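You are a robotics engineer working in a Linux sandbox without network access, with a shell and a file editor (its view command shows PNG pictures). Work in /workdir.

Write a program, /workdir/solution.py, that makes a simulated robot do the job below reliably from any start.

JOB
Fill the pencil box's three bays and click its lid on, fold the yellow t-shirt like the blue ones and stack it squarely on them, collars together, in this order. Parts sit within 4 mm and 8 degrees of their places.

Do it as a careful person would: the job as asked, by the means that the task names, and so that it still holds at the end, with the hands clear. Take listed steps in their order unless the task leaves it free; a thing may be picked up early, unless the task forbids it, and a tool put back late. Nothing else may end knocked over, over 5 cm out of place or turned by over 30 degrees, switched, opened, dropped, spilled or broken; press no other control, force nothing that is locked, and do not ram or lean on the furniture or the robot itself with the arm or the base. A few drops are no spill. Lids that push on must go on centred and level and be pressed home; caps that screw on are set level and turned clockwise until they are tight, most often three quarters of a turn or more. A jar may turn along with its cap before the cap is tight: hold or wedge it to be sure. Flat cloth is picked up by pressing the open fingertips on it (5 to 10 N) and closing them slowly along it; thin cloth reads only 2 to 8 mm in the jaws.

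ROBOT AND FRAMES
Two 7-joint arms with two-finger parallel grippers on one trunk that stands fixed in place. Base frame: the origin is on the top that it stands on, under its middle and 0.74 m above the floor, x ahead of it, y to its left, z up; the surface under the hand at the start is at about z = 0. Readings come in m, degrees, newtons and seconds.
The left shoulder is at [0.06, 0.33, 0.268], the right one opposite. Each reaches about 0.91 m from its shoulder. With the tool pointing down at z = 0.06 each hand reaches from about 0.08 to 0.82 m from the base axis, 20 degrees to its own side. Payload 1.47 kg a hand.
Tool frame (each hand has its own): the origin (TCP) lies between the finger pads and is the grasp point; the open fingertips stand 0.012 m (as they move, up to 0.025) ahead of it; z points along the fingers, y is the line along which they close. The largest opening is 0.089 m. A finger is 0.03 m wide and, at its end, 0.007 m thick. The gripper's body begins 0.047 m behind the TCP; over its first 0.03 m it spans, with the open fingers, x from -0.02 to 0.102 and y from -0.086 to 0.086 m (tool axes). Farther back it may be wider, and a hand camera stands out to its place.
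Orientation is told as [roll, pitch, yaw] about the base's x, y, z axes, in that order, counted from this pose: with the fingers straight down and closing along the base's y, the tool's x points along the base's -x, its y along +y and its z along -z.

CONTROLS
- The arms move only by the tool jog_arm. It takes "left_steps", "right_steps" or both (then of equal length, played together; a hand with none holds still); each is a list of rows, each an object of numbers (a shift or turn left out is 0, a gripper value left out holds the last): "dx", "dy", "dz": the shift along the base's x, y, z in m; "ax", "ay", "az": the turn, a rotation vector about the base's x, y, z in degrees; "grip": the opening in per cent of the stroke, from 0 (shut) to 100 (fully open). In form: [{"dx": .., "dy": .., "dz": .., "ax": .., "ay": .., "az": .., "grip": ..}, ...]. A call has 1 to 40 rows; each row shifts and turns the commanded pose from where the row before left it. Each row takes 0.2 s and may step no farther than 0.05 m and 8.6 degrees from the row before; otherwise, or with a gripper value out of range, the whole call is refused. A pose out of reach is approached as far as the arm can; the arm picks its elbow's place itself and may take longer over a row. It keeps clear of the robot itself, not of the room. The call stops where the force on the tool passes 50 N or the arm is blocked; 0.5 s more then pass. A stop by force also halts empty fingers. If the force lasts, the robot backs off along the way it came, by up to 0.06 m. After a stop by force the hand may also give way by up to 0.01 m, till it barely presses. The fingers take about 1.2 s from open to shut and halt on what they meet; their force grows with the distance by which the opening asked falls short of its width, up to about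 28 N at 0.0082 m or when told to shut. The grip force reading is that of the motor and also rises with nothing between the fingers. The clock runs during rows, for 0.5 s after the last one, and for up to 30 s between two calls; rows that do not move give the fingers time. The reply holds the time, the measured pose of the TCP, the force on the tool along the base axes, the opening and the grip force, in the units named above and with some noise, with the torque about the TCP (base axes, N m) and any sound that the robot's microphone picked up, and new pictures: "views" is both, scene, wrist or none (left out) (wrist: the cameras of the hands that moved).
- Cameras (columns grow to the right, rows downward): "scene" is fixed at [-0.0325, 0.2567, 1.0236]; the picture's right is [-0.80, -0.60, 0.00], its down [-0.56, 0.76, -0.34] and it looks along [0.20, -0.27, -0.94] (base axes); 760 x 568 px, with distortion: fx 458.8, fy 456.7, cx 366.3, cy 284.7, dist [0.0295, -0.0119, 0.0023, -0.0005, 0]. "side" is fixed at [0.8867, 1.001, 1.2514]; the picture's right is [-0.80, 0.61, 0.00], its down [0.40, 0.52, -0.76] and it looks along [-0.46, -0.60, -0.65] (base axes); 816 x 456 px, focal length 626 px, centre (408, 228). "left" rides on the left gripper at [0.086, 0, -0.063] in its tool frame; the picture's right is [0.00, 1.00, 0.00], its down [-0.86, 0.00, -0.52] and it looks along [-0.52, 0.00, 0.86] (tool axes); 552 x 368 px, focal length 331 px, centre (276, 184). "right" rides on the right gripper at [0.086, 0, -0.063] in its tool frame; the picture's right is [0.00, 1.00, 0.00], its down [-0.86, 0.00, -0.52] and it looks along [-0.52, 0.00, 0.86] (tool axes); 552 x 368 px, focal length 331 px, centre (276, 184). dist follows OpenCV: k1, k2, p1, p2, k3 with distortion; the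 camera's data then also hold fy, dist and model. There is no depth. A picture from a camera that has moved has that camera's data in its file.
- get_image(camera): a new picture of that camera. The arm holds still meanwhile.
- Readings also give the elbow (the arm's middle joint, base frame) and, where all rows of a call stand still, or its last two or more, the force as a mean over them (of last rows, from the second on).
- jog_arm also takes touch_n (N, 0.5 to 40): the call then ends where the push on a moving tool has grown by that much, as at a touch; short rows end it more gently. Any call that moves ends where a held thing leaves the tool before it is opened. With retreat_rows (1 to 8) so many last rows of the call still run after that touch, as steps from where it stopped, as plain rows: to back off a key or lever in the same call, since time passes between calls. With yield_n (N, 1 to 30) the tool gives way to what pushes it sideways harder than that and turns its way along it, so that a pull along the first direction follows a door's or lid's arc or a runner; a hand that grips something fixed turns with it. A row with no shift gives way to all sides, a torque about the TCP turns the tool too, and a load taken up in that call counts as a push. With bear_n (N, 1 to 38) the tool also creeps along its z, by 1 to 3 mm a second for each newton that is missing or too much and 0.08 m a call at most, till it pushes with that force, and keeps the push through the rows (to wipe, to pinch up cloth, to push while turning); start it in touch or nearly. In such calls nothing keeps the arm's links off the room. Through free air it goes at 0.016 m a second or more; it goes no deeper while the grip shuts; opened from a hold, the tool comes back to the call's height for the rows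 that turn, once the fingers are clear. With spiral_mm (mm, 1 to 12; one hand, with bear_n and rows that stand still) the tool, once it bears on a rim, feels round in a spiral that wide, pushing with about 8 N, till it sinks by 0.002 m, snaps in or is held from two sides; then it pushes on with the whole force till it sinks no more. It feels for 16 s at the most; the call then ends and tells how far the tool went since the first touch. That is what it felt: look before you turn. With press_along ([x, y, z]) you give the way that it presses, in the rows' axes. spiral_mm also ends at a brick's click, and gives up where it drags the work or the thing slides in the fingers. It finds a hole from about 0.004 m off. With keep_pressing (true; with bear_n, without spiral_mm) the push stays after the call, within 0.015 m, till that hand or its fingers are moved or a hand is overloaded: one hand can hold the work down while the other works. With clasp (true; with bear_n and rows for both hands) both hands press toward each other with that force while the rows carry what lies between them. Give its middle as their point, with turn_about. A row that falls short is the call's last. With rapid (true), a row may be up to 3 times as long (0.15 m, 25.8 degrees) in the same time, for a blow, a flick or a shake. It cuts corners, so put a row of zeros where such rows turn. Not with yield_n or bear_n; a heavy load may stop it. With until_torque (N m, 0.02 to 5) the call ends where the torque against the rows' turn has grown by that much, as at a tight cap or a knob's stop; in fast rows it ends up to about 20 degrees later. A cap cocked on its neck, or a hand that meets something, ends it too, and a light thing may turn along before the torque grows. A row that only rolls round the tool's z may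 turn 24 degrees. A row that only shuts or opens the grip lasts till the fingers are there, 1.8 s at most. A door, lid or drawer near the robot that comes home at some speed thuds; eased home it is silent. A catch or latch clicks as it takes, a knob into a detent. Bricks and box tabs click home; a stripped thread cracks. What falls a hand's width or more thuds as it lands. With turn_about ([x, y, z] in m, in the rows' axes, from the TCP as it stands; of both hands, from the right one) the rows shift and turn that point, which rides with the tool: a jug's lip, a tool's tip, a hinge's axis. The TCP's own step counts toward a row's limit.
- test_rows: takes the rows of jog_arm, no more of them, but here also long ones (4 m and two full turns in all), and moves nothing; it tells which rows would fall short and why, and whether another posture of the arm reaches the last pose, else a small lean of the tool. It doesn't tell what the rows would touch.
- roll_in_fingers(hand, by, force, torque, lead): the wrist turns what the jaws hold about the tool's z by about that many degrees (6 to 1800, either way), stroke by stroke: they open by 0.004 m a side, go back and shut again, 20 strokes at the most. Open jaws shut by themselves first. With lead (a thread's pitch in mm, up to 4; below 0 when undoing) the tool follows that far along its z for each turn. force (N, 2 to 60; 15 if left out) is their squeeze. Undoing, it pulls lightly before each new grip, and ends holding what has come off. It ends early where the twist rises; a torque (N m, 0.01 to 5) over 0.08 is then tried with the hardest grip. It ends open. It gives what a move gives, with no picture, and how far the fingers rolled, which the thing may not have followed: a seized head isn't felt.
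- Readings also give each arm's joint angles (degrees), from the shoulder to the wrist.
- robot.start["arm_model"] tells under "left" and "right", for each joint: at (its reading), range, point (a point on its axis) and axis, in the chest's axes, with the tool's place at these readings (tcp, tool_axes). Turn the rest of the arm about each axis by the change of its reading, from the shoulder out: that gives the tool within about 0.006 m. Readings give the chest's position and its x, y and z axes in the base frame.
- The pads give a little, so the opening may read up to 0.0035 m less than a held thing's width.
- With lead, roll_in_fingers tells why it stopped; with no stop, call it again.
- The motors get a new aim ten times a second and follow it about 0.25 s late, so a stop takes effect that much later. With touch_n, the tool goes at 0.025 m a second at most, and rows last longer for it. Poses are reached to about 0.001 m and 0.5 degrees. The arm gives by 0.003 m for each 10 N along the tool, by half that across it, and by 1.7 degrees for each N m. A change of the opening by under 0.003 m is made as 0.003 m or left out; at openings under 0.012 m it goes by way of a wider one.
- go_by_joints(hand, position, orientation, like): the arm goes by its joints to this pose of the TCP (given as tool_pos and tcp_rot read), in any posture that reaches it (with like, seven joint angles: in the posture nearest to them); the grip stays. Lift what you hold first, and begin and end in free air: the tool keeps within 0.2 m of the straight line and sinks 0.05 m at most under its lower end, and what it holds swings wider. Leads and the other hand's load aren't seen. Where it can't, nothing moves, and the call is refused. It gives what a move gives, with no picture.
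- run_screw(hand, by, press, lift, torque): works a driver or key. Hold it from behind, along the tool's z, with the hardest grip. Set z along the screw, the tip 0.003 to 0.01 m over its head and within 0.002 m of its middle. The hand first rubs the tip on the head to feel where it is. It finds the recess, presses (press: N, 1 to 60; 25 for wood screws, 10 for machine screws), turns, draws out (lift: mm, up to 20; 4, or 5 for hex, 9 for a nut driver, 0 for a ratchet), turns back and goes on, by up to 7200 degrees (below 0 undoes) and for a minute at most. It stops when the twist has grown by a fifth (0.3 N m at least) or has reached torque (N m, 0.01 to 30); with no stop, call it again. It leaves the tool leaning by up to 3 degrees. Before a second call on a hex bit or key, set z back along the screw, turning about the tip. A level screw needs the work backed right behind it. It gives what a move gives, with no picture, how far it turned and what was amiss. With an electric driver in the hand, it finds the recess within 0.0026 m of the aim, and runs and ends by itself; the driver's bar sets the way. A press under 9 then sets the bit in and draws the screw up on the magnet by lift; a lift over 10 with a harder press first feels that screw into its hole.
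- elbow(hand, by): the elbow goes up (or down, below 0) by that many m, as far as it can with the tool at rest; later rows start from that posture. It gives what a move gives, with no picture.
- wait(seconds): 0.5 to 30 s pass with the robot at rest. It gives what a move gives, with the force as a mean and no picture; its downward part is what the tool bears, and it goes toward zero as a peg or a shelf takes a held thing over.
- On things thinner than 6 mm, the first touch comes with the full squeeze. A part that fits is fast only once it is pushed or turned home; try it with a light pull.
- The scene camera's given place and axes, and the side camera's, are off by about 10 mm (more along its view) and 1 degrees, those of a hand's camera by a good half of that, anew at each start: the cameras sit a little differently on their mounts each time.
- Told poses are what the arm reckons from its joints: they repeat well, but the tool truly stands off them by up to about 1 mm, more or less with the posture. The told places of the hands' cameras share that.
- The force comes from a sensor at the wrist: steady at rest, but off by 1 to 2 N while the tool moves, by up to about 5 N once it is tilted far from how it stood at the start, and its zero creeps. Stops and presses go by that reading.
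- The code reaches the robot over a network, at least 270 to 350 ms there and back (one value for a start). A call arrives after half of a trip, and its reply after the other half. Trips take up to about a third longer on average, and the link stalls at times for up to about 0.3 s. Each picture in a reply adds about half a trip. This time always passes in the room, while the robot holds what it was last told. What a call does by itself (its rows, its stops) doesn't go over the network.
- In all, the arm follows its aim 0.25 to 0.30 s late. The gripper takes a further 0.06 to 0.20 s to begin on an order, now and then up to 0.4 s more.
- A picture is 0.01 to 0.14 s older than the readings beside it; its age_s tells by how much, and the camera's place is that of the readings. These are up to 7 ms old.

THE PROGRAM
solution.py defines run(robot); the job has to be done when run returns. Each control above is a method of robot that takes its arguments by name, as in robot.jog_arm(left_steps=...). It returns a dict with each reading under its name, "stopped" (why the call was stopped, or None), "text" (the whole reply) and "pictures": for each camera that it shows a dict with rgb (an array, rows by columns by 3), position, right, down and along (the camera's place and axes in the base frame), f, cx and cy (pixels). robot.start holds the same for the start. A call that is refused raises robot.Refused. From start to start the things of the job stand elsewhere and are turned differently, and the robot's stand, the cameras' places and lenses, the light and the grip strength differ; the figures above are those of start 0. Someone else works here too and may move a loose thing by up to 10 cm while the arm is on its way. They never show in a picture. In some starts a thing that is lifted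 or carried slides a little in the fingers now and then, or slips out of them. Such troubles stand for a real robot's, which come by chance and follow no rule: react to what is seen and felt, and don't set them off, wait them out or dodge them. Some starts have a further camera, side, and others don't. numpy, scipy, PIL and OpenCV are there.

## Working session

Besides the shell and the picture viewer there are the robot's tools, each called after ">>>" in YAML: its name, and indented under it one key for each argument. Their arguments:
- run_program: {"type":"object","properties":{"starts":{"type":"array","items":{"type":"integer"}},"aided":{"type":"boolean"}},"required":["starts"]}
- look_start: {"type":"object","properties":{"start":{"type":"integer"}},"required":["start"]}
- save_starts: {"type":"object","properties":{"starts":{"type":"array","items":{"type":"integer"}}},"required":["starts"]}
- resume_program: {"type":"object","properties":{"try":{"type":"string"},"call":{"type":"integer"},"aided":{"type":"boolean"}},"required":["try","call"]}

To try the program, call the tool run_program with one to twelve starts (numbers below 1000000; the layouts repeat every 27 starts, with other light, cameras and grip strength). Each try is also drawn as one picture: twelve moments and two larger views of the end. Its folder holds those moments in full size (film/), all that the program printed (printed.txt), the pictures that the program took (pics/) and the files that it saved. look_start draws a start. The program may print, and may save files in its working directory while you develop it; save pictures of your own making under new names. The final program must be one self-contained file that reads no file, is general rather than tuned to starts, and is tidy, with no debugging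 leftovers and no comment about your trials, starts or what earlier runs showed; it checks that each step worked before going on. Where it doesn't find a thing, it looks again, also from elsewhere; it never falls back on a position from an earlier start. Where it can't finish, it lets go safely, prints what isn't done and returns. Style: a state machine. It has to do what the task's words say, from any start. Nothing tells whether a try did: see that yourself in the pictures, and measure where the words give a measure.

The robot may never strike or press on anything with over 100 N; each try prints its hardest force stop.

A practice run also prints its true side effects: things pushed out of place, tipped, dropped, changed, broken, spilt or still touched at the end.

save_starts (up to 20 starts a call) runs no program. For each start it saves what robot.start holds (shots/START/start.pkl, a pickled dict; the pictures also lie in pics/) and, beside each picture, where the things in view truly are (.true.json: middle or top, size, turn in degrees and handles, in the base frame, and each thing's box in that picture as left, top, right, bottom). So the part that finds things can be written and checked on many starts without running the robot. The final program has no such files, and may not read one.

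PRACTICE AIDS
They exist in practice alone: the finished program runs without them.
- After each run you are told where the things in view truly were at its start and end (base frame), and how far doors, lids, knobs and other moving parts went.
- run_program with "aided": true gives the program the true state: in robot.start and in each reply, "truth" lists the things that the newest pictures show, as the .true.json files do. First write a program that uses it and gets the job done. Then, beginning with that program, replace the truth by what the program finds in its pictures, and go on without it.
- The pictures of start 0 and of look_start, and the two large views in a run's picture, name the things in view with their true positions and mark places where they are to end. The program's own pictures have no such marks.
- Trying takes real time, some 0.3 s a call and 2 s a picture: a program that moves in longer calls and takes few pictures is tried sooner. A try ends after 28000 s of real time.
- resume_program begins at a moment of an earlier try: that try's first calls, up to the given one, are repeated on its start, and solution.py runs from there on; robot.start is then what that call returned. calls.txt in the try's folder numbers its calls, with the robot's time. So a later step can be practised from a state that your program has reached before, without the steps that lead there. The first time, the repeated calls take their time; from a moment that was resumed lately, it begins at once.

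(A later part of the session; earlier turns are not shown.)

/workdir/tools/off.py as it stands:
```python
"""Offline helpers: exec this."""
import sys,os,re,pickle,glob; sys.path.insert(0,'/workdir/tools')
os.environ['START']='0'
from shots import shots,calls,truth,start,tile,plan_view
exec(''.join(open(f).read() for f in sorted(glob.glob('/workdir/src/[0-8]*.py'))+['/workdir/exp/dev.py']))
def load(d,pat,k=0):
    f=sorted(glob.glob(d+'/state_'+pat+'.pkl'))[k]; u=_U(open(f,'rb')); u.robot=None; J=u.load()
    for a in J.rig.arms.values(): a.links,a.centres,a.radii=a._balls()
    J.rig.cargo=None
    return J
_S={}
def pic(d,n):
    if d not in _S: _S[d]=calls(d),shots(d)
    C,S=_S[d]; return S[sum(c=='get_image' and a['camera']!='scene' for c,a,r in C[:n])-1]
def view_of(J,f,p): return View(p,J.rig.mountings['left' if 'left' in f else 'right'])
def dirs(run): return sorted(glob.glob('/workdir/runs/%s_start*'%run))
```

```bash
cd /workdir; rm -f view/a.png; python3 tools/fin.py view/a.png 340 4 038; cat src/25_stroke.py; cat src/50_shape.py
```

```text
3000 off (-0.013, -0.007, -3.6) size [0.218 0.193] stray 0.005 beyond pile: spine 0.011 collar -0.013 sides 0.016 -0.003
3001 off (0.002, 0.001, -1.1) size [0.222 0.18 ] stray 0.004 beyond pile: spine -0.003 collar 0.005 sides 0.002 -0.003
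3002 off (0.007, -0.087, 39.5) size [0.221 0.21 ] stray 0.005 beyond pile: spine 0.010 collar 0.025 sides 0.132 -0.042
3003 off (-0.020, -0.031, 12.8) size [0.221 0.187] stray 0.008 beyond pile: spine 0.031 collar -0.006 sides 0.036 -0.014
3004 off (0.006, -0.002, -1.2) size [0.229 0.196] stray 0.009 beyond pile: spine -0.002 collar 0.012 sides 0.007 0.007
3005 off (-0.002, 0.003, 2.7) size [0.218 0.183] stray 0.004 beyond pile: spine -0.000 collar 0.000 sides -0.006 0.010
3006 off (0.003, -0.002, -1.8) size [0.213 0.181] stray 0.009 beyond pile: spine -0.008 collar -0.002 sides 0.005 -0.003
3007 off (0.005, 0.003, 2.8) size [0.22  0.186] stray 0.005 beyond pile: spine -0.008 collar 0.011 sides -0.006 0.013
3008 off (0.013, 0.002, -1.1) size [0.221 0.206] stray 0.008 beyond pile: spine -0.013 collar 0.016 sides 0.007 0.019
3009 off (0.004, 0.001, -1.3) size [0.223 0.192] stray 0.010 beyond pile: spine -0.003 collar 0.009 sides 0.004 0.007
3010 off (0.005, 0.006, 3.9) size [0.214 0.195] stray 0.007 beyond pile: spine -0.010 collar 0.004 sides -0.001 0.021
3011 off (-0.002, -0.002, -3.5) size [0.221 0.194] stray 0.010 beyond pile: spine 0.003 collar 0.001 sides 0.008 0.007


# ---------------------------------------------------------------- ways for a hand that works on cloth

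SCOOP = 0.02  # how far a hand moves in while it scoops up an edge
UPRIGHT = np.zeros(2)
DOWN = [0, 0, -1]


def tip_pose(point, side, lean):
    """The pose that puts the lowest corner of the fingertips on a point."""
    axes = tool_axes(side, lean)
    corner = -0.013 * np.clip(axes[..., 2, 0] / 0.2, -1, 1)[..., None] * axes[..., 0]
    return point - axes[..., 2] * TIP - corner, axes


def tip_height(pose):
    position, axes = pose
    return position[2] + axes[2, 2] * (TIP + 0.001) - 0.014 * abs(axes[2, 0])


def raised(pose, by):
    return pose[0] + UP * by, pose[1]


def shifted(offset):
    return lambda pose, tag: ((pose[0] + offset)[None], pose[1][None], np.zeros(1), tag[None])


def withdrawn(pose, tag):
    """A stage that draws the fingers out of the cloth, backward and up."""
    return shifted(UP * 0.045 - pose[1][:, 2] * 0.03)(pose, tag)


def carried(point, turn, wish, shoulder):
    """A stage that takes the fingertips to a point, turned and leaned since the pinch as wished or as reach demands.

    With no wish, both fingertips stay level. A tag is (camera side and tilt at the pinch, present lean)."""
    outward = angle_of(point - shoulder)
    spread = [heading(outward + a) * np.radians(size) for size, angles in
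              ((0, [0]), (18, np.arange(6) * 1.047), (33, np.arange(8) * 0.785), (47, [0, 0.6, -0.6, 1.3, -1.3]),
               (62, [0, 0.5, -0.5]), (78, [0, 0.35, -0.35])) for a in angles]

    def stage(pose, tag):
        side, tilt, lean = tag[0] + turn, tag[1], tag[2:]
        ridge, across = heading(side), heading(side + np.pi / 2)
        if wish is None:
            change = np.radians([0, 12, -12, 24, -24, 36, -36])
            leans, cost = np.outer(np.clip(tilt + change, -0.85, 0.85), ridge), np.abs(change)
        else:
            best = wish + ridge * tilt
            leans = np.array(spread + [lean, (best + lean) / 2] + [best + across * f for f in (0, -0.3, 0.3, -0.6, 0.6)])
            cost = ((leans - best) ** 2).sum(1) + 0.2 * ((leans - lean) ** 2).sum(1) + 2 * ((leans - best) @ ridge) ** 2
        near = np.linalg.norm(leans - lean, axis=1) < 1.0
        tags = np.hstack([np.tile(tag[:2], (near.sum(), 1)), leans[near]])
        return (*tip_pose(point, np.full(len(tags), side), leans[near]), cost[near], tags)
    return stage


class Stroke:
    """Take hold of cloth at a point, with the fingers' flats along the angle ridge, and carry it through waypoints.

    A waypoint is (point, height, turn since the pinch, wished lean since the pinch). slack is how far the fingers may
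    be turned from the ridge, and lean is wished at the pinch. The poses of a plan are: over the cloth, on it,
    just lifted, one for each waypoint, and withdrawn."""

    def __init__(self, point, ridge, waypoints, slack=0.25, lean=UPRIGHT, height=0.0, hover=0.07):
        self.point, self.ridge, self.waypoints = point, ridge, waypoints
        self.slack, self.lean, self.height, self.hover = slack, lean, height, hover

    def plan(self, rig, hand, count, others=None, **effort):
        """The hand rests at its last waypoint till count of them are over."""
        turns = np.linspace(-1, 1, 3 + 2 * int(self.slack / 0.45)) if self.slack else [0.0]
        turn, flip, tilt = (g.ravel() for g in np.meshgrid(turns, [0, np.pi], np.radians(np.arange(-48, 49, 12))))
        sides = self.ridge + turn * self.slack + flip
        leans = (heading(sides) * tilt).T
        cost = (0.3 + self.slack) * turn ** 2 + 3.0 * ((leans - self.lean) ** 2).sum(1)
        first = (*tip_pose(at_height(self.point, self.height + self.hover), sides, leans), cost,
                 np.column_stack([sides, tilt, leans]))
        stages = [shifted(-UP * self.hover), shifted(UP * 0.012)]
        stages += [carried(at_height(point, height), turn, wish, rig.arms[hand].shoulder)
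                   for point, height, turn, wish in self.waypoints]
        stages += [shifted(0 * UP)] * (count - len(self.waypoints))
        return rig.plan(hand, first, stages + [withdrawn], others, **effort)


def plan_strokes(rig, strokes):
    """Plans for one stroke, or for two that are made together; the cheapest way to share them out is taken."""
    count = max(len(stroke.waypoints) for stroke in strokes)
    for effort in ({"width": 24, "wild": 10}, {"width": 70, "wild": 30}):
        alone = {(k, hand): stroke.plan(rig, hand, count, **effort) for k, stroke in enumerate(strokes) for hand in HANDS}
        options = []
        for (k, hand), lead in alone.items():
            if lead and len(strokes) == 1:
                options.append([lead])
            elif lead and alone[1 - k, other_hand(hand)]:
                options.append([lead, strokes[1 - k].plan(rig, other_hand(hand), count, lead.postures, **effort)][::1 - 2 * k])
        options = [plans for plans in options if all(plans)]
        if options:
            return min(options, key=lambda plans: sum(plan.cost for plan in plans))
    raise Refusal("the hands cannot reach the work as it lies")


class Action:
    """The making of one stroke, or of two together."""

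    def __init__(self, rig, strokes):
        self.rig, self.plans = rig, plan_strokes(rig, strokes)
        self.hands, self.last = [plan.hand for plan in self.plans], len(self.plans[0].poses) - 1

    def jog(self, rows, **options):
        return self.rig.jog({hand: rows for hand in self.hands}, **options)

    def follow(self, indices, step):
        return self.rig.jog(self.rig.rows({plan.hand: [plan.poses[k] for k in indices] for plan in self.plans}, step), most=16)

    def approach(self):
        self.rig.take_up(self.plans)
        return self

    def descend(self, opening, heights):
        """Bring the opened fingers down through these heights over the work."""
        self.jog([grip_row(opening)])
        ways = {plan.hand: [raised(plan.poses[1], z) for z in heights] for plan in self.plans}
        unhindered(self.rig.jog(self.rig.rows(ways)))

    def shut(self, rows, **options):
        self.jog(rows, **options)
        if min(self.rig.width(hand) for hand in self.hands) < 0.001:
            self.break_off(0.04)
            raise Setback("the fingers took no cloth")

    def pinch(self, opening, force=7):
        self.descend(opening, (0.016, 0.006, 0.002))
        self.shut([{}, {}, grip_row(0.0)], bear_n=force, press_along=DOWN)

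    def scoop(self, inward):
        """Take a thick edge: one finger stays where it bears on the cloth, and the other one sweeps the edge up to it."""
        self.descend(0.05, (0.03, 0.015, 0.008))
        dx, dy = inward * SCOOP / 3
        self.shut([{}, {}] + [dict(grip_row(opening), dx=dx, dy=dy) for opening in (0.035, 0.02, 0.0)], bear_n=7, press_along=DOWN)

    def carry(self, opening, step=0.048, halts=(), trailing=1):
        """Take the held cloth through the waypoints, resting at some, and open the fingers before the trailing ones.

        If a hand loses its cloth on the way up, or is hindered, the cloth is laid back."""
        summit = np.argmax([tip_height(pose) for pose in self.plans[0].poses[:-1]])
        first = 2
        for last in [3 + halt for halt in halts] + [self.last - 1 - trailing]:
            leg = range(first, last + 1)
            stopped = self.follow(leg, step)["stopped"]
            if stopped:
                at = min(leg, key=lambda k: np.linalg.norm(self.plans[0].poses[k][0] - self.rig.pose(self.hands[0])[0]))
                if at < summit or "left the tool" not in stopped or len(self.hands) == 1:
                    if max(self.rig.width(hand) for hand in self.hands) > 0.001:
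                        self.follow(range(max(at - 1, 2), 1, -1), 0.035)
                    self.break_off(opening)
                    raise Setback(stopped)
                self.follow(range(at, last + 1), step)
            first = last + 1
        self.jog([grip_row(opening)])
        self.withdraw(first)

    def break_off(self, opening):
        self.jog([grip_row(opening)])
        self.jog([{"dz": 0.025}] * 2)

    def withdraw(self, first):
        for begin in (first, self.last, self.last):
            if not self.follow(range(begin, self.last + 1), 0.03)["stopped"]:
                return

    def slide(self, force, step=0.03):
        """Bear down on the work and take it along through the waypoints."""
        rows = self.rig.rows({plan.hand: plan.poses[3:-1] for plan in self.plans}, step,
                             {plan.hand: plan.poses[1] for plan in self.plans})
        self.rig.jog({hand: [{}] + rows[hand] for hand in rows}, most=24, bear_n=force, press_along=DOWN)
        self.withdraw(self.last)


# ---------------------------------------------------------------- seeing the shirts

# Half of the yellow shirt lying flat: x runs from the middle of the hem to the collar, y to the side.
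HEM, ARMPIT, CUFF_LOW, CUFF, SHOULDER, COLLAR, NAPE = HALF_SHIRT = np.array(
    [(0, 0.157), (0.255, 0.157), (0.243, 0.198), (0.322, 0.254), (0.392, 0.135), (0.437, 0.052), (0.424, 0)])
SHIRT = np.vstack([HALF_SHIRT * [1, -1], HALF_SHIRT[-2::-1]])
SIDES = np.array([1, -1])
PILE_SIZE, PILE_HEIGHT = np.array([0.229, 0.189]), 0.048
EDGE_LIMIT, STRAY_LIMIT = 0.025, 0.015  # how far a neat shirt may be off the pile's edges, and a part of it stick out


class Shape:
    """The outline of the yellow shirt on a level plane, as one picture shows it."""
    STEP = 0.0015

    def __init__(self, view, near, z):
        grid = grid_points(Place(near, 0), 0.45, self.STEP)
        mask = (view.sample(view.mask("shirt"), at_height(grid, z)) > 0.5).astype(np.uint8)
        mask = cv2.morphologyEx(cv2.morphologyEx(mask, cv2.MORPH_OPEN, disc(2)), cv2.MORPH_CLOSE, disc(3))
        outlines = cv2.findContours(mask, cv2.RETR_EXTERNAL, cv2.CHAIN_APPROX_NONE)[0]
        outline = max(outlines, key=cv2.contourArea, default=None)
        if outline is None or cv2.contourArea(outline) * self.STEP ** 2 < 0.012:
            raise Setback("the yellow shirt is not in view")
        self.view, self.origin = view, grid[0, 0]
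        self.mask = cv2.drawContours(0 * mask, [outline], 0, 1, -1)
        self.points = grid[self.mask > 0]
        self.edge = self.origin + outline[:, 0] * self.STEP
        self.middle = self.points.mean(0)
        self.whole = (picture_margin(view.project(at_height(self.edge, z)), 18) < 2).mean() < 0.02

    def covers(self, points):
        cells = np.clip(np.round((points - self.origin) / self.STEP).astype(int), 0, len(self.mask) - 1)
        return self.mask[cells[..., 1], cells[..., 0]] > 0

    def tip(self, frame, direction, near=(0, 0), within=np.inf):
        """The farthest point of the outline along a direction, among those near a point; all in a frame."""
        edge = frame.into(self.edge)
        return edge[np.argmax(edge @ direction - 100 * np.maximum(np.linalg.norm(edge - near, axis=1) - within, 0))]

    def flanks(self, frame, first, last):
        """Where the outline runs on the left and on the right of the frame's axis, between two distances along it."""
        x, y = frame.into(self.edge).T
        return np.percentile(np.r_[y[(x > first) & (x < last)], 0.0], [75, 25])

    def collar(self, frame):
        return np.array([self.tip(frame, (1, 0.1 * side), COLLAR * (1, side), 0.05) for side in SIDES])

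    def hem_corner(self, frame, side):
        """Where to take hold of a corner of the hem."""
        return self.tip(frame, (-1, side)) + (0.014, -side * 0.015)

    def cuff_corner(self, frame, side):
        """Where to take hold of a sleeve."""
        cuff, cloth = self.tip(frame, (0.25, side), CUFF * (1, side), 0.13), frame.into(self.points)
        return cuff + unit(cloth[np.linalg.norm(cloth - cuff, axis=1) < 0.03].mean(0) - cuff) * 0.019

    def shoulder_corner(self, frame, side):
        """Where to take hold of a shoulder once the sides are folded in."""
        return self.tip(frame, (1, side * 2.0)) - (0.012, side * 0.014)

    def body(self, frame):
        """The frame of the spread shirt, from its sides and hem, starting at a rough one."""
        left, right = (frame.out(self.tip(frame, (-1, side * 0.6))) for side in SIDES)
        frame = Place((left + right) / 2, angle_of(left - right) - np.pi / 2)
        for _ in range(2):
            x, y = frame.into(self.edge).T
            sides = [(x > 0.04) & (x < 0.2) & (np.abs(side * y - HEM[1]) < 0.04) for side in SIDES]
            hem = (np.abs(x) < 0.06) & (np.abs(y) < 0.11)
            if min(part.sum() for part in (*sides, hem)) < 40:
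                break
            slope, offset = np.mean([np.polyfit(x[side], y[side], 1) for side in sides], 0)
            frame = Place(frame.out((np.median(x[hem]), offset)), frame.angle + np.arctan(slope))
        return frame

    def is_spread(self, frame):
        """Whether the shirt's lower half lies open."""
        filled = self.covers(grid_points(Place(frame.out((0.11, 0)), frame.angle), (0.08, 0.12), 0.01)).mean()
        return filled > 0.93 and abs(np.ptp(self.flanks(frame, 0.03, 0.13)) - 2 * HEM[1]) < 0.04

    def is_flat(self, frame):
        """Whether the collar and both shoulders lie out too."""
        return self.collar(frame)[:, 0].min() > 0.412 and self.covers(frame.out([(0.388, 0.1), (0.388, -0.1)])).all()

    def aligned(self, frame):
        """The frame from the middle of the hem to that of the collar, starting at a rough one; sides may be folded in."""
        flanks = self.flanks(frame, 0.03, 0.13)
        unfolded = flanks * SIDES > 0.13
        offset = (flanks - SIDES * 0.155)[unfolded].mean() if unfolded.any() else flanks.mean()
        x, y = frame.into(self.edge).T
        hem = frame.out((np.percentile(x[np.abs(y - offset) < 0.06], 22), offset))
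        return Place(hem, angle_of(frame.out(self.collar(frame).mean(0)) - hem))

    def packet(self, frame):
        """The frame at the middle of the folded shirt, headed toward the collar as a rough one is, and its size."""
        angle = frame.angle + wrap(rectangle(self.points)[0].angle - frame.angle, np.pi / 2)
        frame, size = extents(self.points, angle)
        x, y = frame.into(self.edge).T
        flanks = [(np.abs(x / size[0] + 0.07) < 0.32) & (y * side > 0) for side in SIDES]
        spine = (np.abs(y / size[1]) < 0.36) & (x < 0)
        slopes = [np.polyfit(x[part], y[part], 1)[0] for part in flanks] + [-np.polyfit(y[spine], x[spine], 1)[0]]
        frame, size = extents(self.points, angle + np.clip(np.mean(slopes), -0.2, 0.2))
        return Place(frame.out((0, frame.into(self.middle)[1])), frame.angle), size

    def stray(self, frame):
        """The point that sticks out farthest from a flank of the folded shirt, in its frame, and by how much."""
        edge, found = frame.into(self.edge), []
        for side in SIDES:
            x, y = edge[(np.abs(edge[:, 0] + 0.008) < 0.078) & (edge[:, 1] * side > 0)].T
            inner = x < np.inf
            for _ in range(4):
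                out = (y - np.polyval(np.polyfit(x[inner], y[inner], 1), x)) * side
                inner = out <= np.percentile(out, 60)
            found.append((np.array([x, y])[:, np.argmax(out)], out.max()))
        return max(found, key=lambda pair: pair[1])

    def corners(self, radius=0.022):
        """The outline's sharp points, each as a place that is headed into the cloth."""
        rim = heading(np.radians(np.arange(0, 360, 4))).T
        inside = np.mean([self.covers(self.edge[:, None] + rim * radius * f) for f in (0.5, 0.75, 1)], 0)
        share = ndimage.gaussian_filter1d(inside.mean(1), 1, mode="wrap")
        sharp = (share == ndimage.minimum_filter1d(share, 21, mode="wrap")) & (share < 0.38)
        return [Place(point, angle_of(weights @ rim)) for point, weights in zip(self.edge[sharp], inside[sharp])]


def blue_cloth(view, near):
    """The points of the biggest blue patch at the height of the pile's top; none if there is only a speck."""
    patches = view.blobs("blue", PILE_HEIGHT - 0.006, near, 0.33, 0.0015, 0.02)
    return patches[0] if patches and len(patches[0]) > 1500 else None


def pile_place(points):
    """The pile of blue shirts, headed toward its collars: the end whose corners slope away. None if it doesn't show whole."""
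    place, size = rectangle(points, 0.3)
    if np.abs(size - PILE_SIZE + 0.015).max() > 0.02:
        return None
    x, y = place.into(points).T
    in_corner = (np.abs(x) > size[0] / 2 - 0.025) & (np.abs(y) > size[1] / 2 - 0.03)
    return Place(place.xy, place.angle + np.pi * (x[in_corner].sum() > 0))
```

View /workdir/view/a.png

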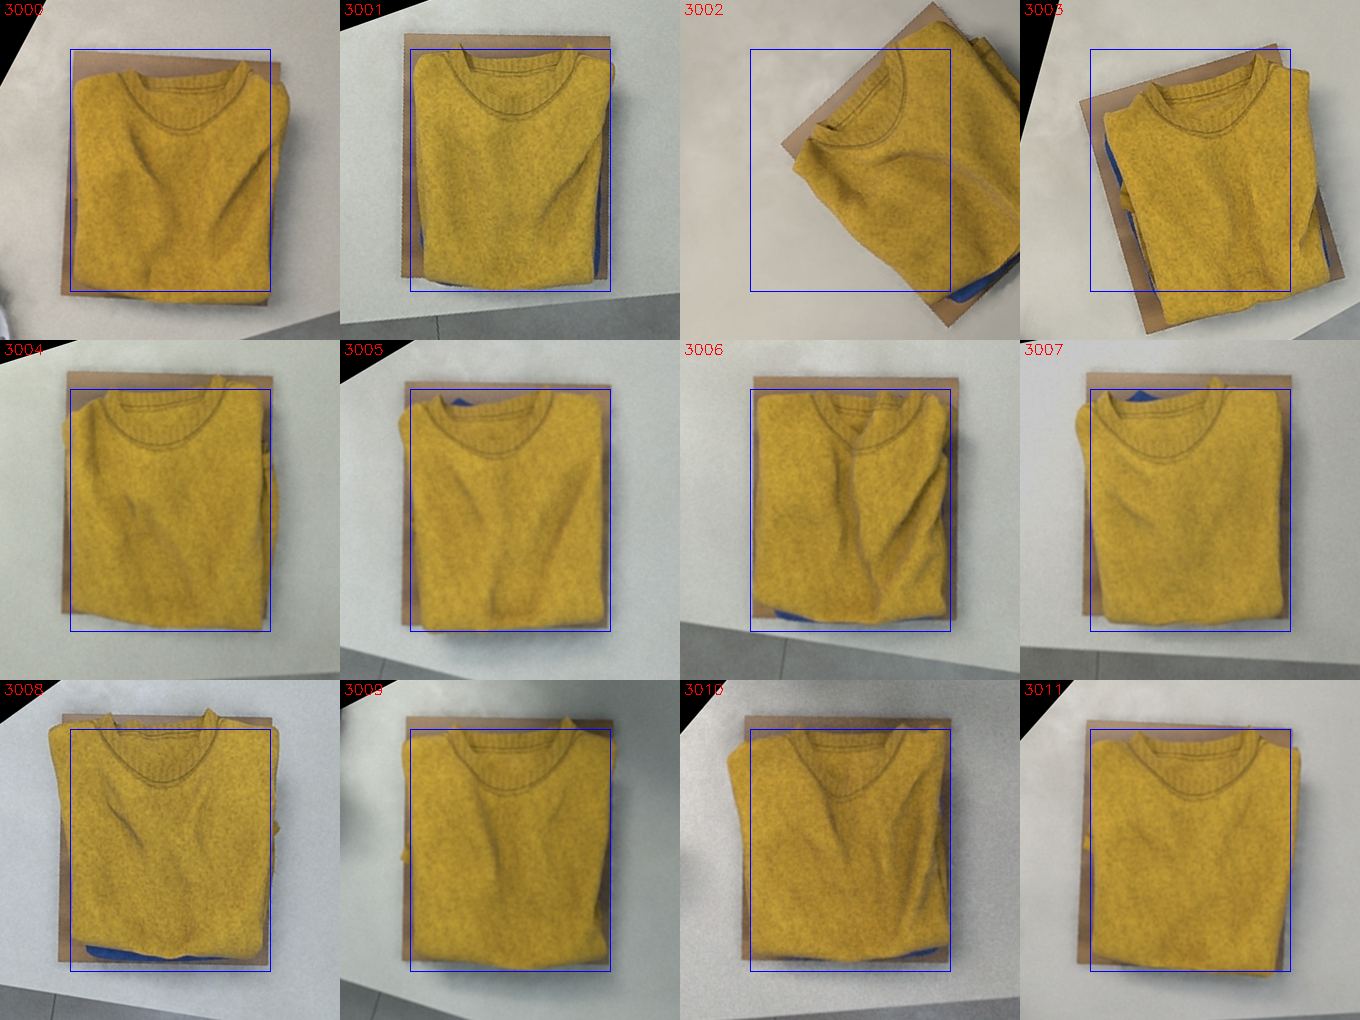

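```bash
cd /workdir; cat tools/seq2.py; rm -f view/a.png; python3 tools/seq2.py view/a.png 250 7 038 3002 3003 3006 3010; ls runs | tail -15; ls runs/038_3002 runs/038_3002/pics | head -60
```

```text
"""seq2.py out size n run starts... : plan views of the last n pictures that show the shirt whole"""
exec(open('/workdir/tools/off.py').read())
from cam import loadpic
out,size,n,run=sys.argv[1:5]; size=int(size); n=int(n); rows=[]
log=lambda *a:None
for s in sys.argv[5:]:
    d='/workdir/runs/%s_start%s'%(run,s); ims=[]
    for f in sorted(glob.glob(d+'/pics/*_left.png')+glob.glob(d+'/pics/*_right.png'))[::-1]:
        v=View(loadpic(f)); c=v.on_plane(np.array([[276,165.]]),0.02)[0]; z=0.058 if not ims else 0.01
        try: sh=Shape(v,c,z)
        except Setback: continue
        if np.linalg.norm(sh.middle-c)>0.1: continue
        pl,sz=rectangle(sh.points); half=max(sz)/2+0.03
        g=grid_points(pl,half,2*half/size)[::-1][:size,:size]; uv=v.project(at_height(g,z).reshape(-1,3)).reshape(size,size,2).astype(np.float32)
        im=cv2.remap(v.rgb,uv[...,0],uv[...,1],cv2.INTER_CUBIC); im=np.clip(im*(220/np.percentile(im,97)),0,255).astype(np.uint8)
        cv2.putText(im,s+' '+os.path.basename(f)[:3],(3,14),0,0.5,(255,0,0),1); ims.insert(0,im)
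        if len(ims)==n: break
    rows.append(np.hstack(ims))
cv2.imwrite(out,np.vstack(rows)[...,::-1])
037_start2047
037_start2048
037_start2051
038_start3000
038_start3001
038_start3002
038_start3003
038_start3004
038_start3005
038_start3006
038_start3007
038_start3008
038_start3009
038_start3010
038_start3011ls: cannot access 'runs/038_3002': No such file or directory
ls: cannot access 'runs/038_3002/pics': No such file or directory
```

View /workdir/view/a.png

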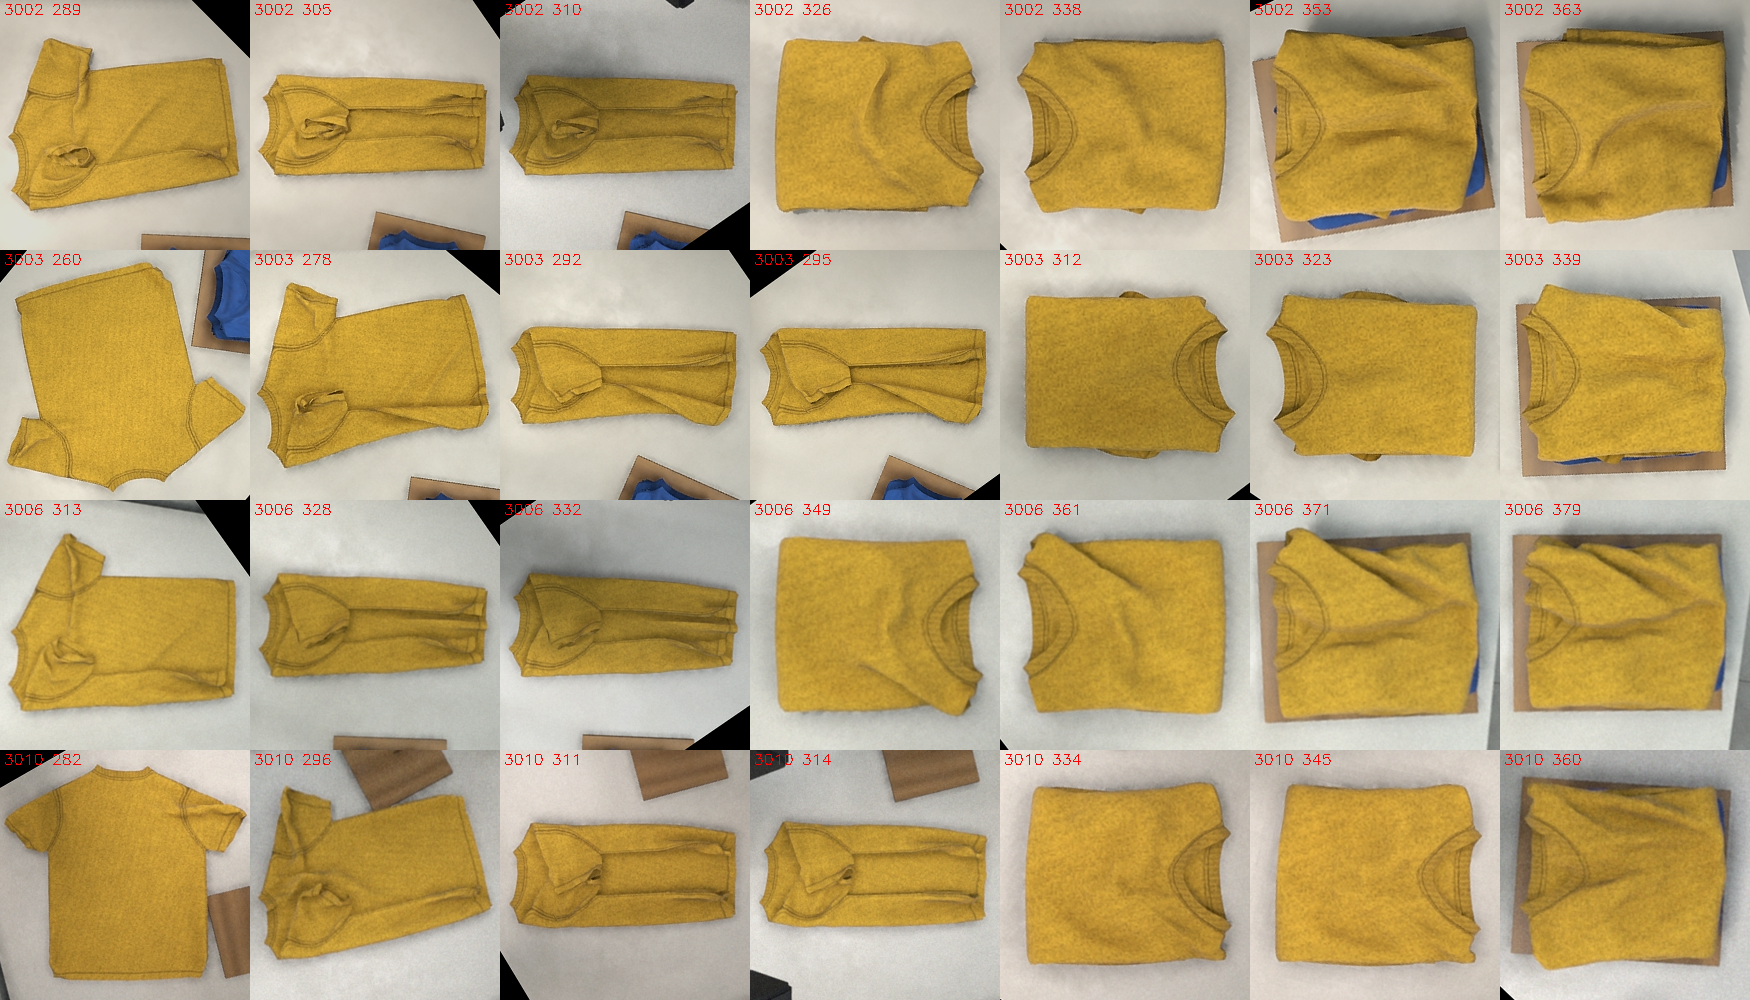

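```bash
cd /workdir; ls runs | cut -c1-3 | uniq -c | tail -22; ls runs/022*/ | head -30; grep -rn "CLIMB" src_021 src_bak22 src_bak24 exp | head -20
```

```text
     12 017
     12 018
     12 019
     12 020
     12 021
     12 022
     12 023
     12 024
      1 025
      1 026
      1 027
     12 028
     12 029
      4 030
     12 031
     12 032
      1 033
      1 034
      1 035
      1 036
     12 037
     12 038
runs/022_start0/:
calls.pkl
calls.txt
film
film.png
log.txt
pics
printed.txt
solution.py
state_000_survey.pkl
state_003_overview.pkl
state_007_calibrate.pkl
state_036_fill.pkl
state_047_fill.pkl
state_058_fill.pkl
state_069_fill.pkl
state_080_fill.pkl
state_091_fill.pkl
state_102_fill.pkl
state_113_fill.pkl
state_124_fill.pkl
state_135_fill.pkl
state_146_fill.pkl
state_157_fill.pkl
state_168_fill.pkl
state_179_fill.pkl
state_188_fill.pkl
state_199_fill.pkl
state_210_fill.pkl
state_221_fill.pkl
src_bak22/55_folds.py:11:CLIMB, TOW_LEAN = [(0.13, 0.1), (0.04, 0.07)], 0.5
src_bak22/55_folds.py:71:        way += [(pile.out((x, 0)), z, turn, back) for x, z in CLIMB]
src_bak24/55_folds.py:11:CLIMB, TOW_LEAN = [(0.13, 0.11), (0.0, 0.11)], 0.75
src_bak24/55_folds.py:71:        way += [(pile.out((x, 0)), z, turn, back) for x, z in CLIMB]
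exp/v22.py:3:CLIMB=[[(0.13,0.1),(0.04,0.07)],[(0.13,0.085),(0.06,0.066)],[(0.13,0.1),(0.0,0.1)]][_k%3]
exp/v22.py:12:log('VARIANT',CLIMB,TOW_LEAN)
```

```bash
cd /workdir; cat b.sh; cat exp/side.py; ls src; cat src/9*.py | head -120; cat exp/r68.py
```

```text
#!/bin/bash
cd /workdir; cat src/[0-8]*.py exp/dev.py "$@" > solution.py
_run=run
def run(robot):
    job=Job(robot); job.run()
    L=job.laundry
    if L and L.pile and not MOCK:
        for a in (0.6,-2.2):
            with suppress(Setback):
                look(job.rig,ring(L.pile.xy,0.12,0.05),0.3,slant=heading(L.pile.angle+a)*1.3); log('SLANT')
00_head.py
05_things.py
10_view.py
20_arm.py
22_look.py
25_stroke.py
30_room.py
32_box.py
34_items.py
40_desk.py
50_shape.py
55_folds.py
60_laundry.py
70_job.py
def run(robot):
    job=resume(robot,'/workdir/runs/032_start1092/state_288_stack.pkl'); L=job.laundry
    L.stack()
    for t in range(2):
        L.misfit(); p,e=L.see_packet(PILE_HEIGHT).stray(L.frame)
        if e<0.007: return
        L.tuck(p,e,PILE_HEIGHT)
    L.see_packet(PILE_HEIGHT).stray(L.frame)cat: 'src/9*.py': No such file or directory
```

```bash
cd /workdir; cat exp/v22.py; grep -h VARIANT runs/022_*/log.txt runs/023_*/log.txt runs/024_*/log.txt /dev/null -H | sed 's/log.txt//' | cut -c1-150; cat exp/dev.py | head -90; rm -f view/a.png; python3 tools/fin.py view/a.png 300 6 022 >/dev/null
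```

```text
ORDER=[1,33,23,4,11,5,0,21,22,12,13,26]
_k=ORDER.index(START) if START in ORDER else 0
CLIMB=[[(0.13,0.1),(0.04,0.07)],[(0.13,0.085),(0.06,0.066)],[(0.13,0.1),(0.0,0.1)]][_k%3]
TOW_LEAN=0.75 if _k in(3,4,5) else 0.5
SQUARE_ENOUGH=0.012
Job.STATES['square_up']=(3,3,'square_up')
_tug=Laundry.tug; _t=[0]
def tug(self):
    _t[0]+=1
    if _t[0]<3: _tug(self)
Laundry.tug=tug
log('VARIANT',CLIMB,TOW_LEAN)
runs/022_start0/:VARIANT [(0.13, 0.1), (0.04, 0.07)] 0.5
runs/022_start1/:VARIANT [(0.13, 0.1), (0.04, 0.07)] 0.5
runs/022_start11/:VARIANT [(0.13, 0.085), (0.06, 0.066)] 0.75
runs/022_start12/:VARIANT [(0.13, 0.1), (0.04, 0.07)] 0.5
runs/022_start13/:VARIANT [(0.13, 0.085), (0.06, 0.066)] 0.5
runs/022_start21/:VARIANT [(0.13, 0.085), (0.06, 0.066)] 0.5
runs/022_start22/:VARIANT [(0.13, 0.1), (0.0, 0.1)] 0.5
runs/022_start23/:VARIANT [(0.13, 0.1), (0.0, 0.1)] 0.5
runs/022_start26/:VARIANT [(0.13, 0.1), (0.0, 0.1)] 0.5
runs/022_start33/:VARIANT [(0.13, 0.085), (0.06, 0.066)] 0.5
runs/022_start4/:VARIANT [(0.13, 0.1), (0.04, 0.07)] 0.75
runs/022_start5/:VARIANT [(0.13, 0.1), (0.0, 0.1)] 0.75

# ======== development wrapper
import time, pickle, os, sys, builtins, traceback
np.set_printoptions(precision=3,suppress=True,legacy='1.25',linewidth=250)
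_T0=time.time(); MOCK='START' in os.environ
_LOG=sys.stdout if MOCK else open('log.txt','w',buffering=1)
def log(*a): builtins.print(*a,file=_LOG)
START=int(os.environ['START']) if MOCK else int(os.getcwd().split('start')[-1].split('_')[0])
Place.__repr__=lambda s:'(%.3f, %.3f, %.1f)'%(*s.xy,np.degrees(wrap(s.angle)))
Item.__repr__=lambda s:s.name
_call=Rig.call; _n=[0]; FILM=[False]; MAXCALLS=[900,7200]
def _logged(self,control,**a):
    t=time.time(); _n[0]+=1
    if _n[0]>MAXCALLS[0] or time.time()-_T0>MAXCALLS[1]: raise RuntimeError('practice limit')
    try: r=_call(self,control,**a)
    except Setback as e:
        log('  #%d'%_n[0],e); raise
    if MOCK: return r
    hs=[h for h in HANDS if a.get('hand')==h or h+'_steps' in a]
    log('  #%d %s real %.1f (%.0f) t=%s'%(_n[0],control,time.time()-t,time.time()-_T0,r.get('time_s')),(r.get('stopped') or '')[:90],*[(h[0],r[h+'_tool_pos'],r[h+'_wrist_force'],r[h+'_gripper_width']) for h in hs if h+'_tool_pos' in r])
    if r.get('heard'): log('HEARD',_n[0],r['heard'])
    with open('calls.pkl','ab') as f: pickle.dump((control,a,{k:v for k,v in r.items() if k!='pictures'}),f)
    return r
Rig.call=_logged
def tap(cls,name,tag,after=None):
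    f=getattr(cls,name) if cls else globals()[name]
    def g(*a,**k):
        r=f(*a,**k); log(tag,*(after(r,*a,**k) if after else [r])); return r
    if cls: setattr(cls,name,g)
    else: globals()[name]=g
class _P(pickle.Pickler):
    def persistent_id(s,o):
        if o is s.robot: return 'robot'
        if isinstance(o,type) and o.__module__==Job.__module__: return o.__name__
class _U(pickle.Unpickler):
    def persistent_load(s,i): return s.robot if i=='robot' else globals()[i]
def _state(name):
    f=getattr(Job,name)
    def g(self):
        log('STATE',name,self.visits[name],'call',_n[0],'real %.0f'%(time.time()-_T0),'t',self.rig.now.get('time_s'))
        if not MOCK:
            with open('state_%03d_%s.pkl'%(_n[0],name),'wb') as o: p=_P(o); p.robot=self.rig.robot; now=self.rig.now; self.rig.now=None; p.dump(self); self.rig.now=now
        try: return f(self)
        except Setback as e: log('SETBACK',name,e); raise
        except Exception: log('ERROR',traceback.format_exc()); raise
    setattr(Job,name,g)
for _name in Job.STATES: _state(_name)
def rel(a,b): return '(%.3f, %.3f, %.1f)'%(*b.into(a.xy),np.degrees(wrap(a.angle-b.angle)))
tap(None,'plan_strokes','PLANS',lambda plans,rig,strokes:[[(p.hand[0],round(float(p.cost),1),int(np.degrees(wrap(angle_of(p.poses[1][1][:,1])+np.pi/2-k.ridge,np.pi))),[int(np.degrees(np.arccos(min(1,-a[2,2])))) for _,a in p.poses[2:-1]]) for p,k in zip(plans,strokes)]])
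tap(None,'find_bench','BENCH',lambda b,*a:[b.into((0,0)),round(np.degrees(b.angle),1)]); tap(None,'find_board','BOARD'); tap(Desk,'pull_away','PULL',lambda r,d,i:[i])
tap(Desk,'feel_top','TOP',lambda r,*a:['%.4f'%r]); tap(Desk,'press_lid','LIDTOP',lambda r,*a:['%.4f'%r]); tap(Desk,'misplaced','MISPLACED')
tap(Shape,'is_spread','SPREAD',lambda r,s,f:[r,s.flanks(f,0.03,0.13),'area %.3f'%s.area,s.whole])
tap(Shape,'is_flat','FLAT',lambda r,s,f:[r,s.collar(f).tolist() and s.collar(f).ravel()])
tap(None,'side_fold','SIDE',lambda r,f,p,t:[p]); tap(None,'half_fold','HALF',lambda r,f,p,l:[p,'%.3f'%l])
tap(Shape,'packet','PACKET',lambda r,s,f:[r[0],r[1],'%.3f'%(s.area/r[1].prod()),s.whole])
tap(None,'pile_place','PILE',lambda r,p:[r,rectangle(p,0.3)[1]])
tap(Laundry,'misfit','ONPILE',lambda r,L:['%.3f'%r,rel(L.frame,L.pile),L.size])
_tg=tugging
def tugging(f,*a):
    for r in _tg(f,*a):
        log('TUG',f.into(r.point),f.into(r.waypoints[0][0])); yield r
tap(None,'spreading','CUFF',lambda r,c,s,bed:[rel(c,bed)])
def resume(robot,path):
    with open(path,'rb') as f: u=_U(f); u.robot=robot; job=u.load()
    for a in job.rig.arms.values(): a.links,a.centres,a.radii=a._balls()
    job.rig.cargo=None
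    job.rig.now={}; n=int(os.path.basename(path)[6:9])
    with open(os.path.dirname(path)+'/calls.pkl','rb') as f:
        for _ in range(n-sum('was refused' in l and l.startswith('  #') and int(l.split()[0][1:])<=n for l in open(os.path.dirname(path)+'/log.txt'))): job.rig.now.update(pickle.load(f)[2])
    job.rig.now.update(robot.start); name=os.path.basename(path)[10:-4]; job.visits[name]-=1; job.visits['survey']=0
    Job.survey=lambda self:name; job.desk.foiled={}
    return job
tap(Desk,'move_by_feel','ASIDE',lambda r,d,p,g:[g,g.hold,'lean',int(np.degrees(np.arccos(min(1,-p.poses[1][1][2,2]))))])
tap(Desk,'close_look','UPRIGHT',lambda r,d,h,i:[i,r])
_cf=Rig.can_follow
def _cf2(self,plan):
    r=_cf(self,plan); off=np.abs(self.joints(plan.hand)-plan.postures[0]).max()
    if not r and off<0.22: log('NOFOLLOW',plan.hand,'%.2f'%off)
    return r
Rig.can_follow=_cf2
tap(Shape,'stray','STRAY',lambda r,*a:['%.4f'%r[1],r[0]])
Shape.area=property(lambda s:len(s.points)*s.STEP**2)Traceback (most recent call last):
  File "/workdir/tools/fin.py", line 14, in <module>
    sh=Shape(v,pile.xy,0.06); fr,sz=sh.packet(pile); p,e=sh.stray(fr); E=pile.into(sh.edge)
               ^^^^
NameError: name 'pile' is not defined. Did you mean: 'tile'?
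```

View /workdir/view/a.png

```text
The path /workdir/view/a.png does not exist. Please provide a valid path.
```

```bash
cd /workdir; rm -f view/a.png; python3 tools/stage2.py view/a.png 300 4 ONPILE:0:0.16:0.06 022_0 022_1 022_4 022_12 022_11 022_21 022_33 022_13 022_22 022_23 022_5 022_26 2>&1 | tail -3; grep -H "STRAY\|ONPILE\|TUG" runs/037_*/log.txt runs/032_*/log.txt | sed 's/runs.//;s/.log.txt//' | cut -c1-110
```

```text
037_start2025:STRAY 0.0041 [ 0.018 -0.09 ]
037_start2025:STRAY 0.0034 [-0.085  0.086]
037_start2027:STRAY 0.0078 [0.02  0.094]
037_start2027:STRAY 0.0070 [0.016 0.096]
037_start2027:STRAY 0.0099 [-0.08  -0.091]
037_start2027:ONPILE 0.006 (0.003, 0.003, 1.6) [0.226 0.19 ]
037_start2028:STRAY 0.0067 [0.069 0.09 ]
037_start2028:STRAY 0.0083 [0.069 0.093]
037_start2032:STRAY 0.0109 [0.069 0.096]
037_start2032:STRAY 0.0102 [0.069 0.097]
037_start2032:STRAY 0.0074 [0.069 0.096]
037_start2032:ONPILE 0.006 (0.003, 0.003, 1.8) [0.221 0.181]
037_start2038:STRAY 0.0034 [0.069 0.092]
037_start2038:STRAY 0.0052 [-0.085  0.095]
037_start2038:STRAY 0.0050 [-0.086 -0.092]
037_start2038:ONPILE 0.005 (0.003, 0.005, 0.2) [0.22  0.193]
037_start2042:STRAY 0.0041 [-0.01   0.097]
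037_start2042:STRAY 0.0032 [-0.013  0.098]
037_start2042:STRAY 0.0050 [-0.012  0.099]
037_start2042:ONPILE 0.009 (0.004, -0.000, -2.9) [0.219 0.193]
037_start2043:STRAY 0.0085 [0.069 0.091]
037_start2043:STRAY 0.0076 [ 0.055 -0.087]
037_start2046:STRAY 0.0042 [0.068 0.095]
037_start2046:STRAY 0.0050 [-0.078  0.087]
037_start2046:STRAY 0.0035 [ 0.066 -0.092]
037_start2046:ONPILE 0.019 (0.002, 0.010, 4.7) [0.214 0.182]
037_start2046:TUG [ 0.057 -0.069] [ 0.048 -0.083]
037_start2047:STRAY 0.0070 [-0.08   0.083]
037_start2047:STRAY 0.0078 [-0.085  0.083]
037_start2047:STRAY 0.0060 [-0.085 -0.082]
037_start2047:ONPILE 0.008 (0.004, -0.004, -1.7) [0.215 0.206]
037_start2048:STRAY 0.0056 [0.069 0.095]
037_start2048:STRAY 0.0041 [ 0.032 -0.095]
037_start2048:STRAY 0.0039 [-0.084 -0.09 ]
037_start2048:ONPILE 0.011 (0.002, -0.005, -3.1) [0.216 0.189]
037_start2051:STRAY 0.0037 [ 0.069 -0.093]
037_start2051:STRAY 0.0061 [ 0.07  -0.094]
037_start2051:STRAY 0.0077 [ 0.064 -0.097]
037_start2051:ONPILE 0.013 (0.003, -0.005, -4.1) [0.215 0.191]
032_start1080:ONPILE 0.005 (0.002, 0.002, 1.5) [0.218 0.177]
032_start1083:ONPILE 0.001 (-0.001, -0.000, 0.2) [0.221 0.177]
032_start1086:ONPILE 0.011 (0.000, -0.006, -2.7) [0.22  0.194]
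032_start1087:ONPILE 0.008 (-0.002, 0.003, 2.5) [0.219 0.184]
032_start1092:ONPILE 0.016 (0.002, -0.004, -5.6) [0.221 0.189]
032_start1093:ONPILE 0.021 (0.009, -0.005, -6.6) [0.22  0.195]
032_start1093:TUG [-0.088  0.05 ] [-0.103  0.044]
032_start1093:ONPILE 0.005 (-0.004, -0.002, 0.4) [0.214 0.199]
032_start1097:ONPILE 0.043 (0.003, -0.016, -13.0) [0.22  0.195]
032_start1097:TUG [0.059 0.075] [0.034 0.101]
032_start1097:ONPILE 0.008 (0.001, 0.006, -1.5) [0.218 0.2  ]
032_start1098:ONPILE 0.007 (0.001, -0.004, -1.6) [0.22  0.183]
032_start1102:ONPILE 0.016 (0.001, 0.008, 4.0) [0.223 0.177]
032_start1103:ONPILE 0.004 (0.002, 0.002, 1.3) [0.22  0.179]
032_start1106:ONPILE 0.024 (0.003, -0.011, -6.5) [0.218 0.192]
032_start1106:TUG [0.058 0.074] [0.045 0.09 ]
032_start1106:ONPILE 0.024 (0.003, -0.012, -6.3) [0.217 0.191]
032_start1106:TUG [0.058 0.073] [0.045 0.091]
032_start1106:ONPILE 0.024 (0.003, -0.012, -5.8) [0.214 0.19 ]
032_start1106:TUG [0.057 0.073] [0.044 0.091]
032_start1106:ONPILE 0.024 (0.003, -0.012, -5.8) [0.214 0.191]
032_start1106:TUG [0.057 0.073] [0.044 0.091]
032_start1106:ONPILE 0.024 (0.003, -0.012, -5.8) [0.214 0.19 ]
032_start1106:TUG [0.057 0.073] [0.044 0.091]
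```

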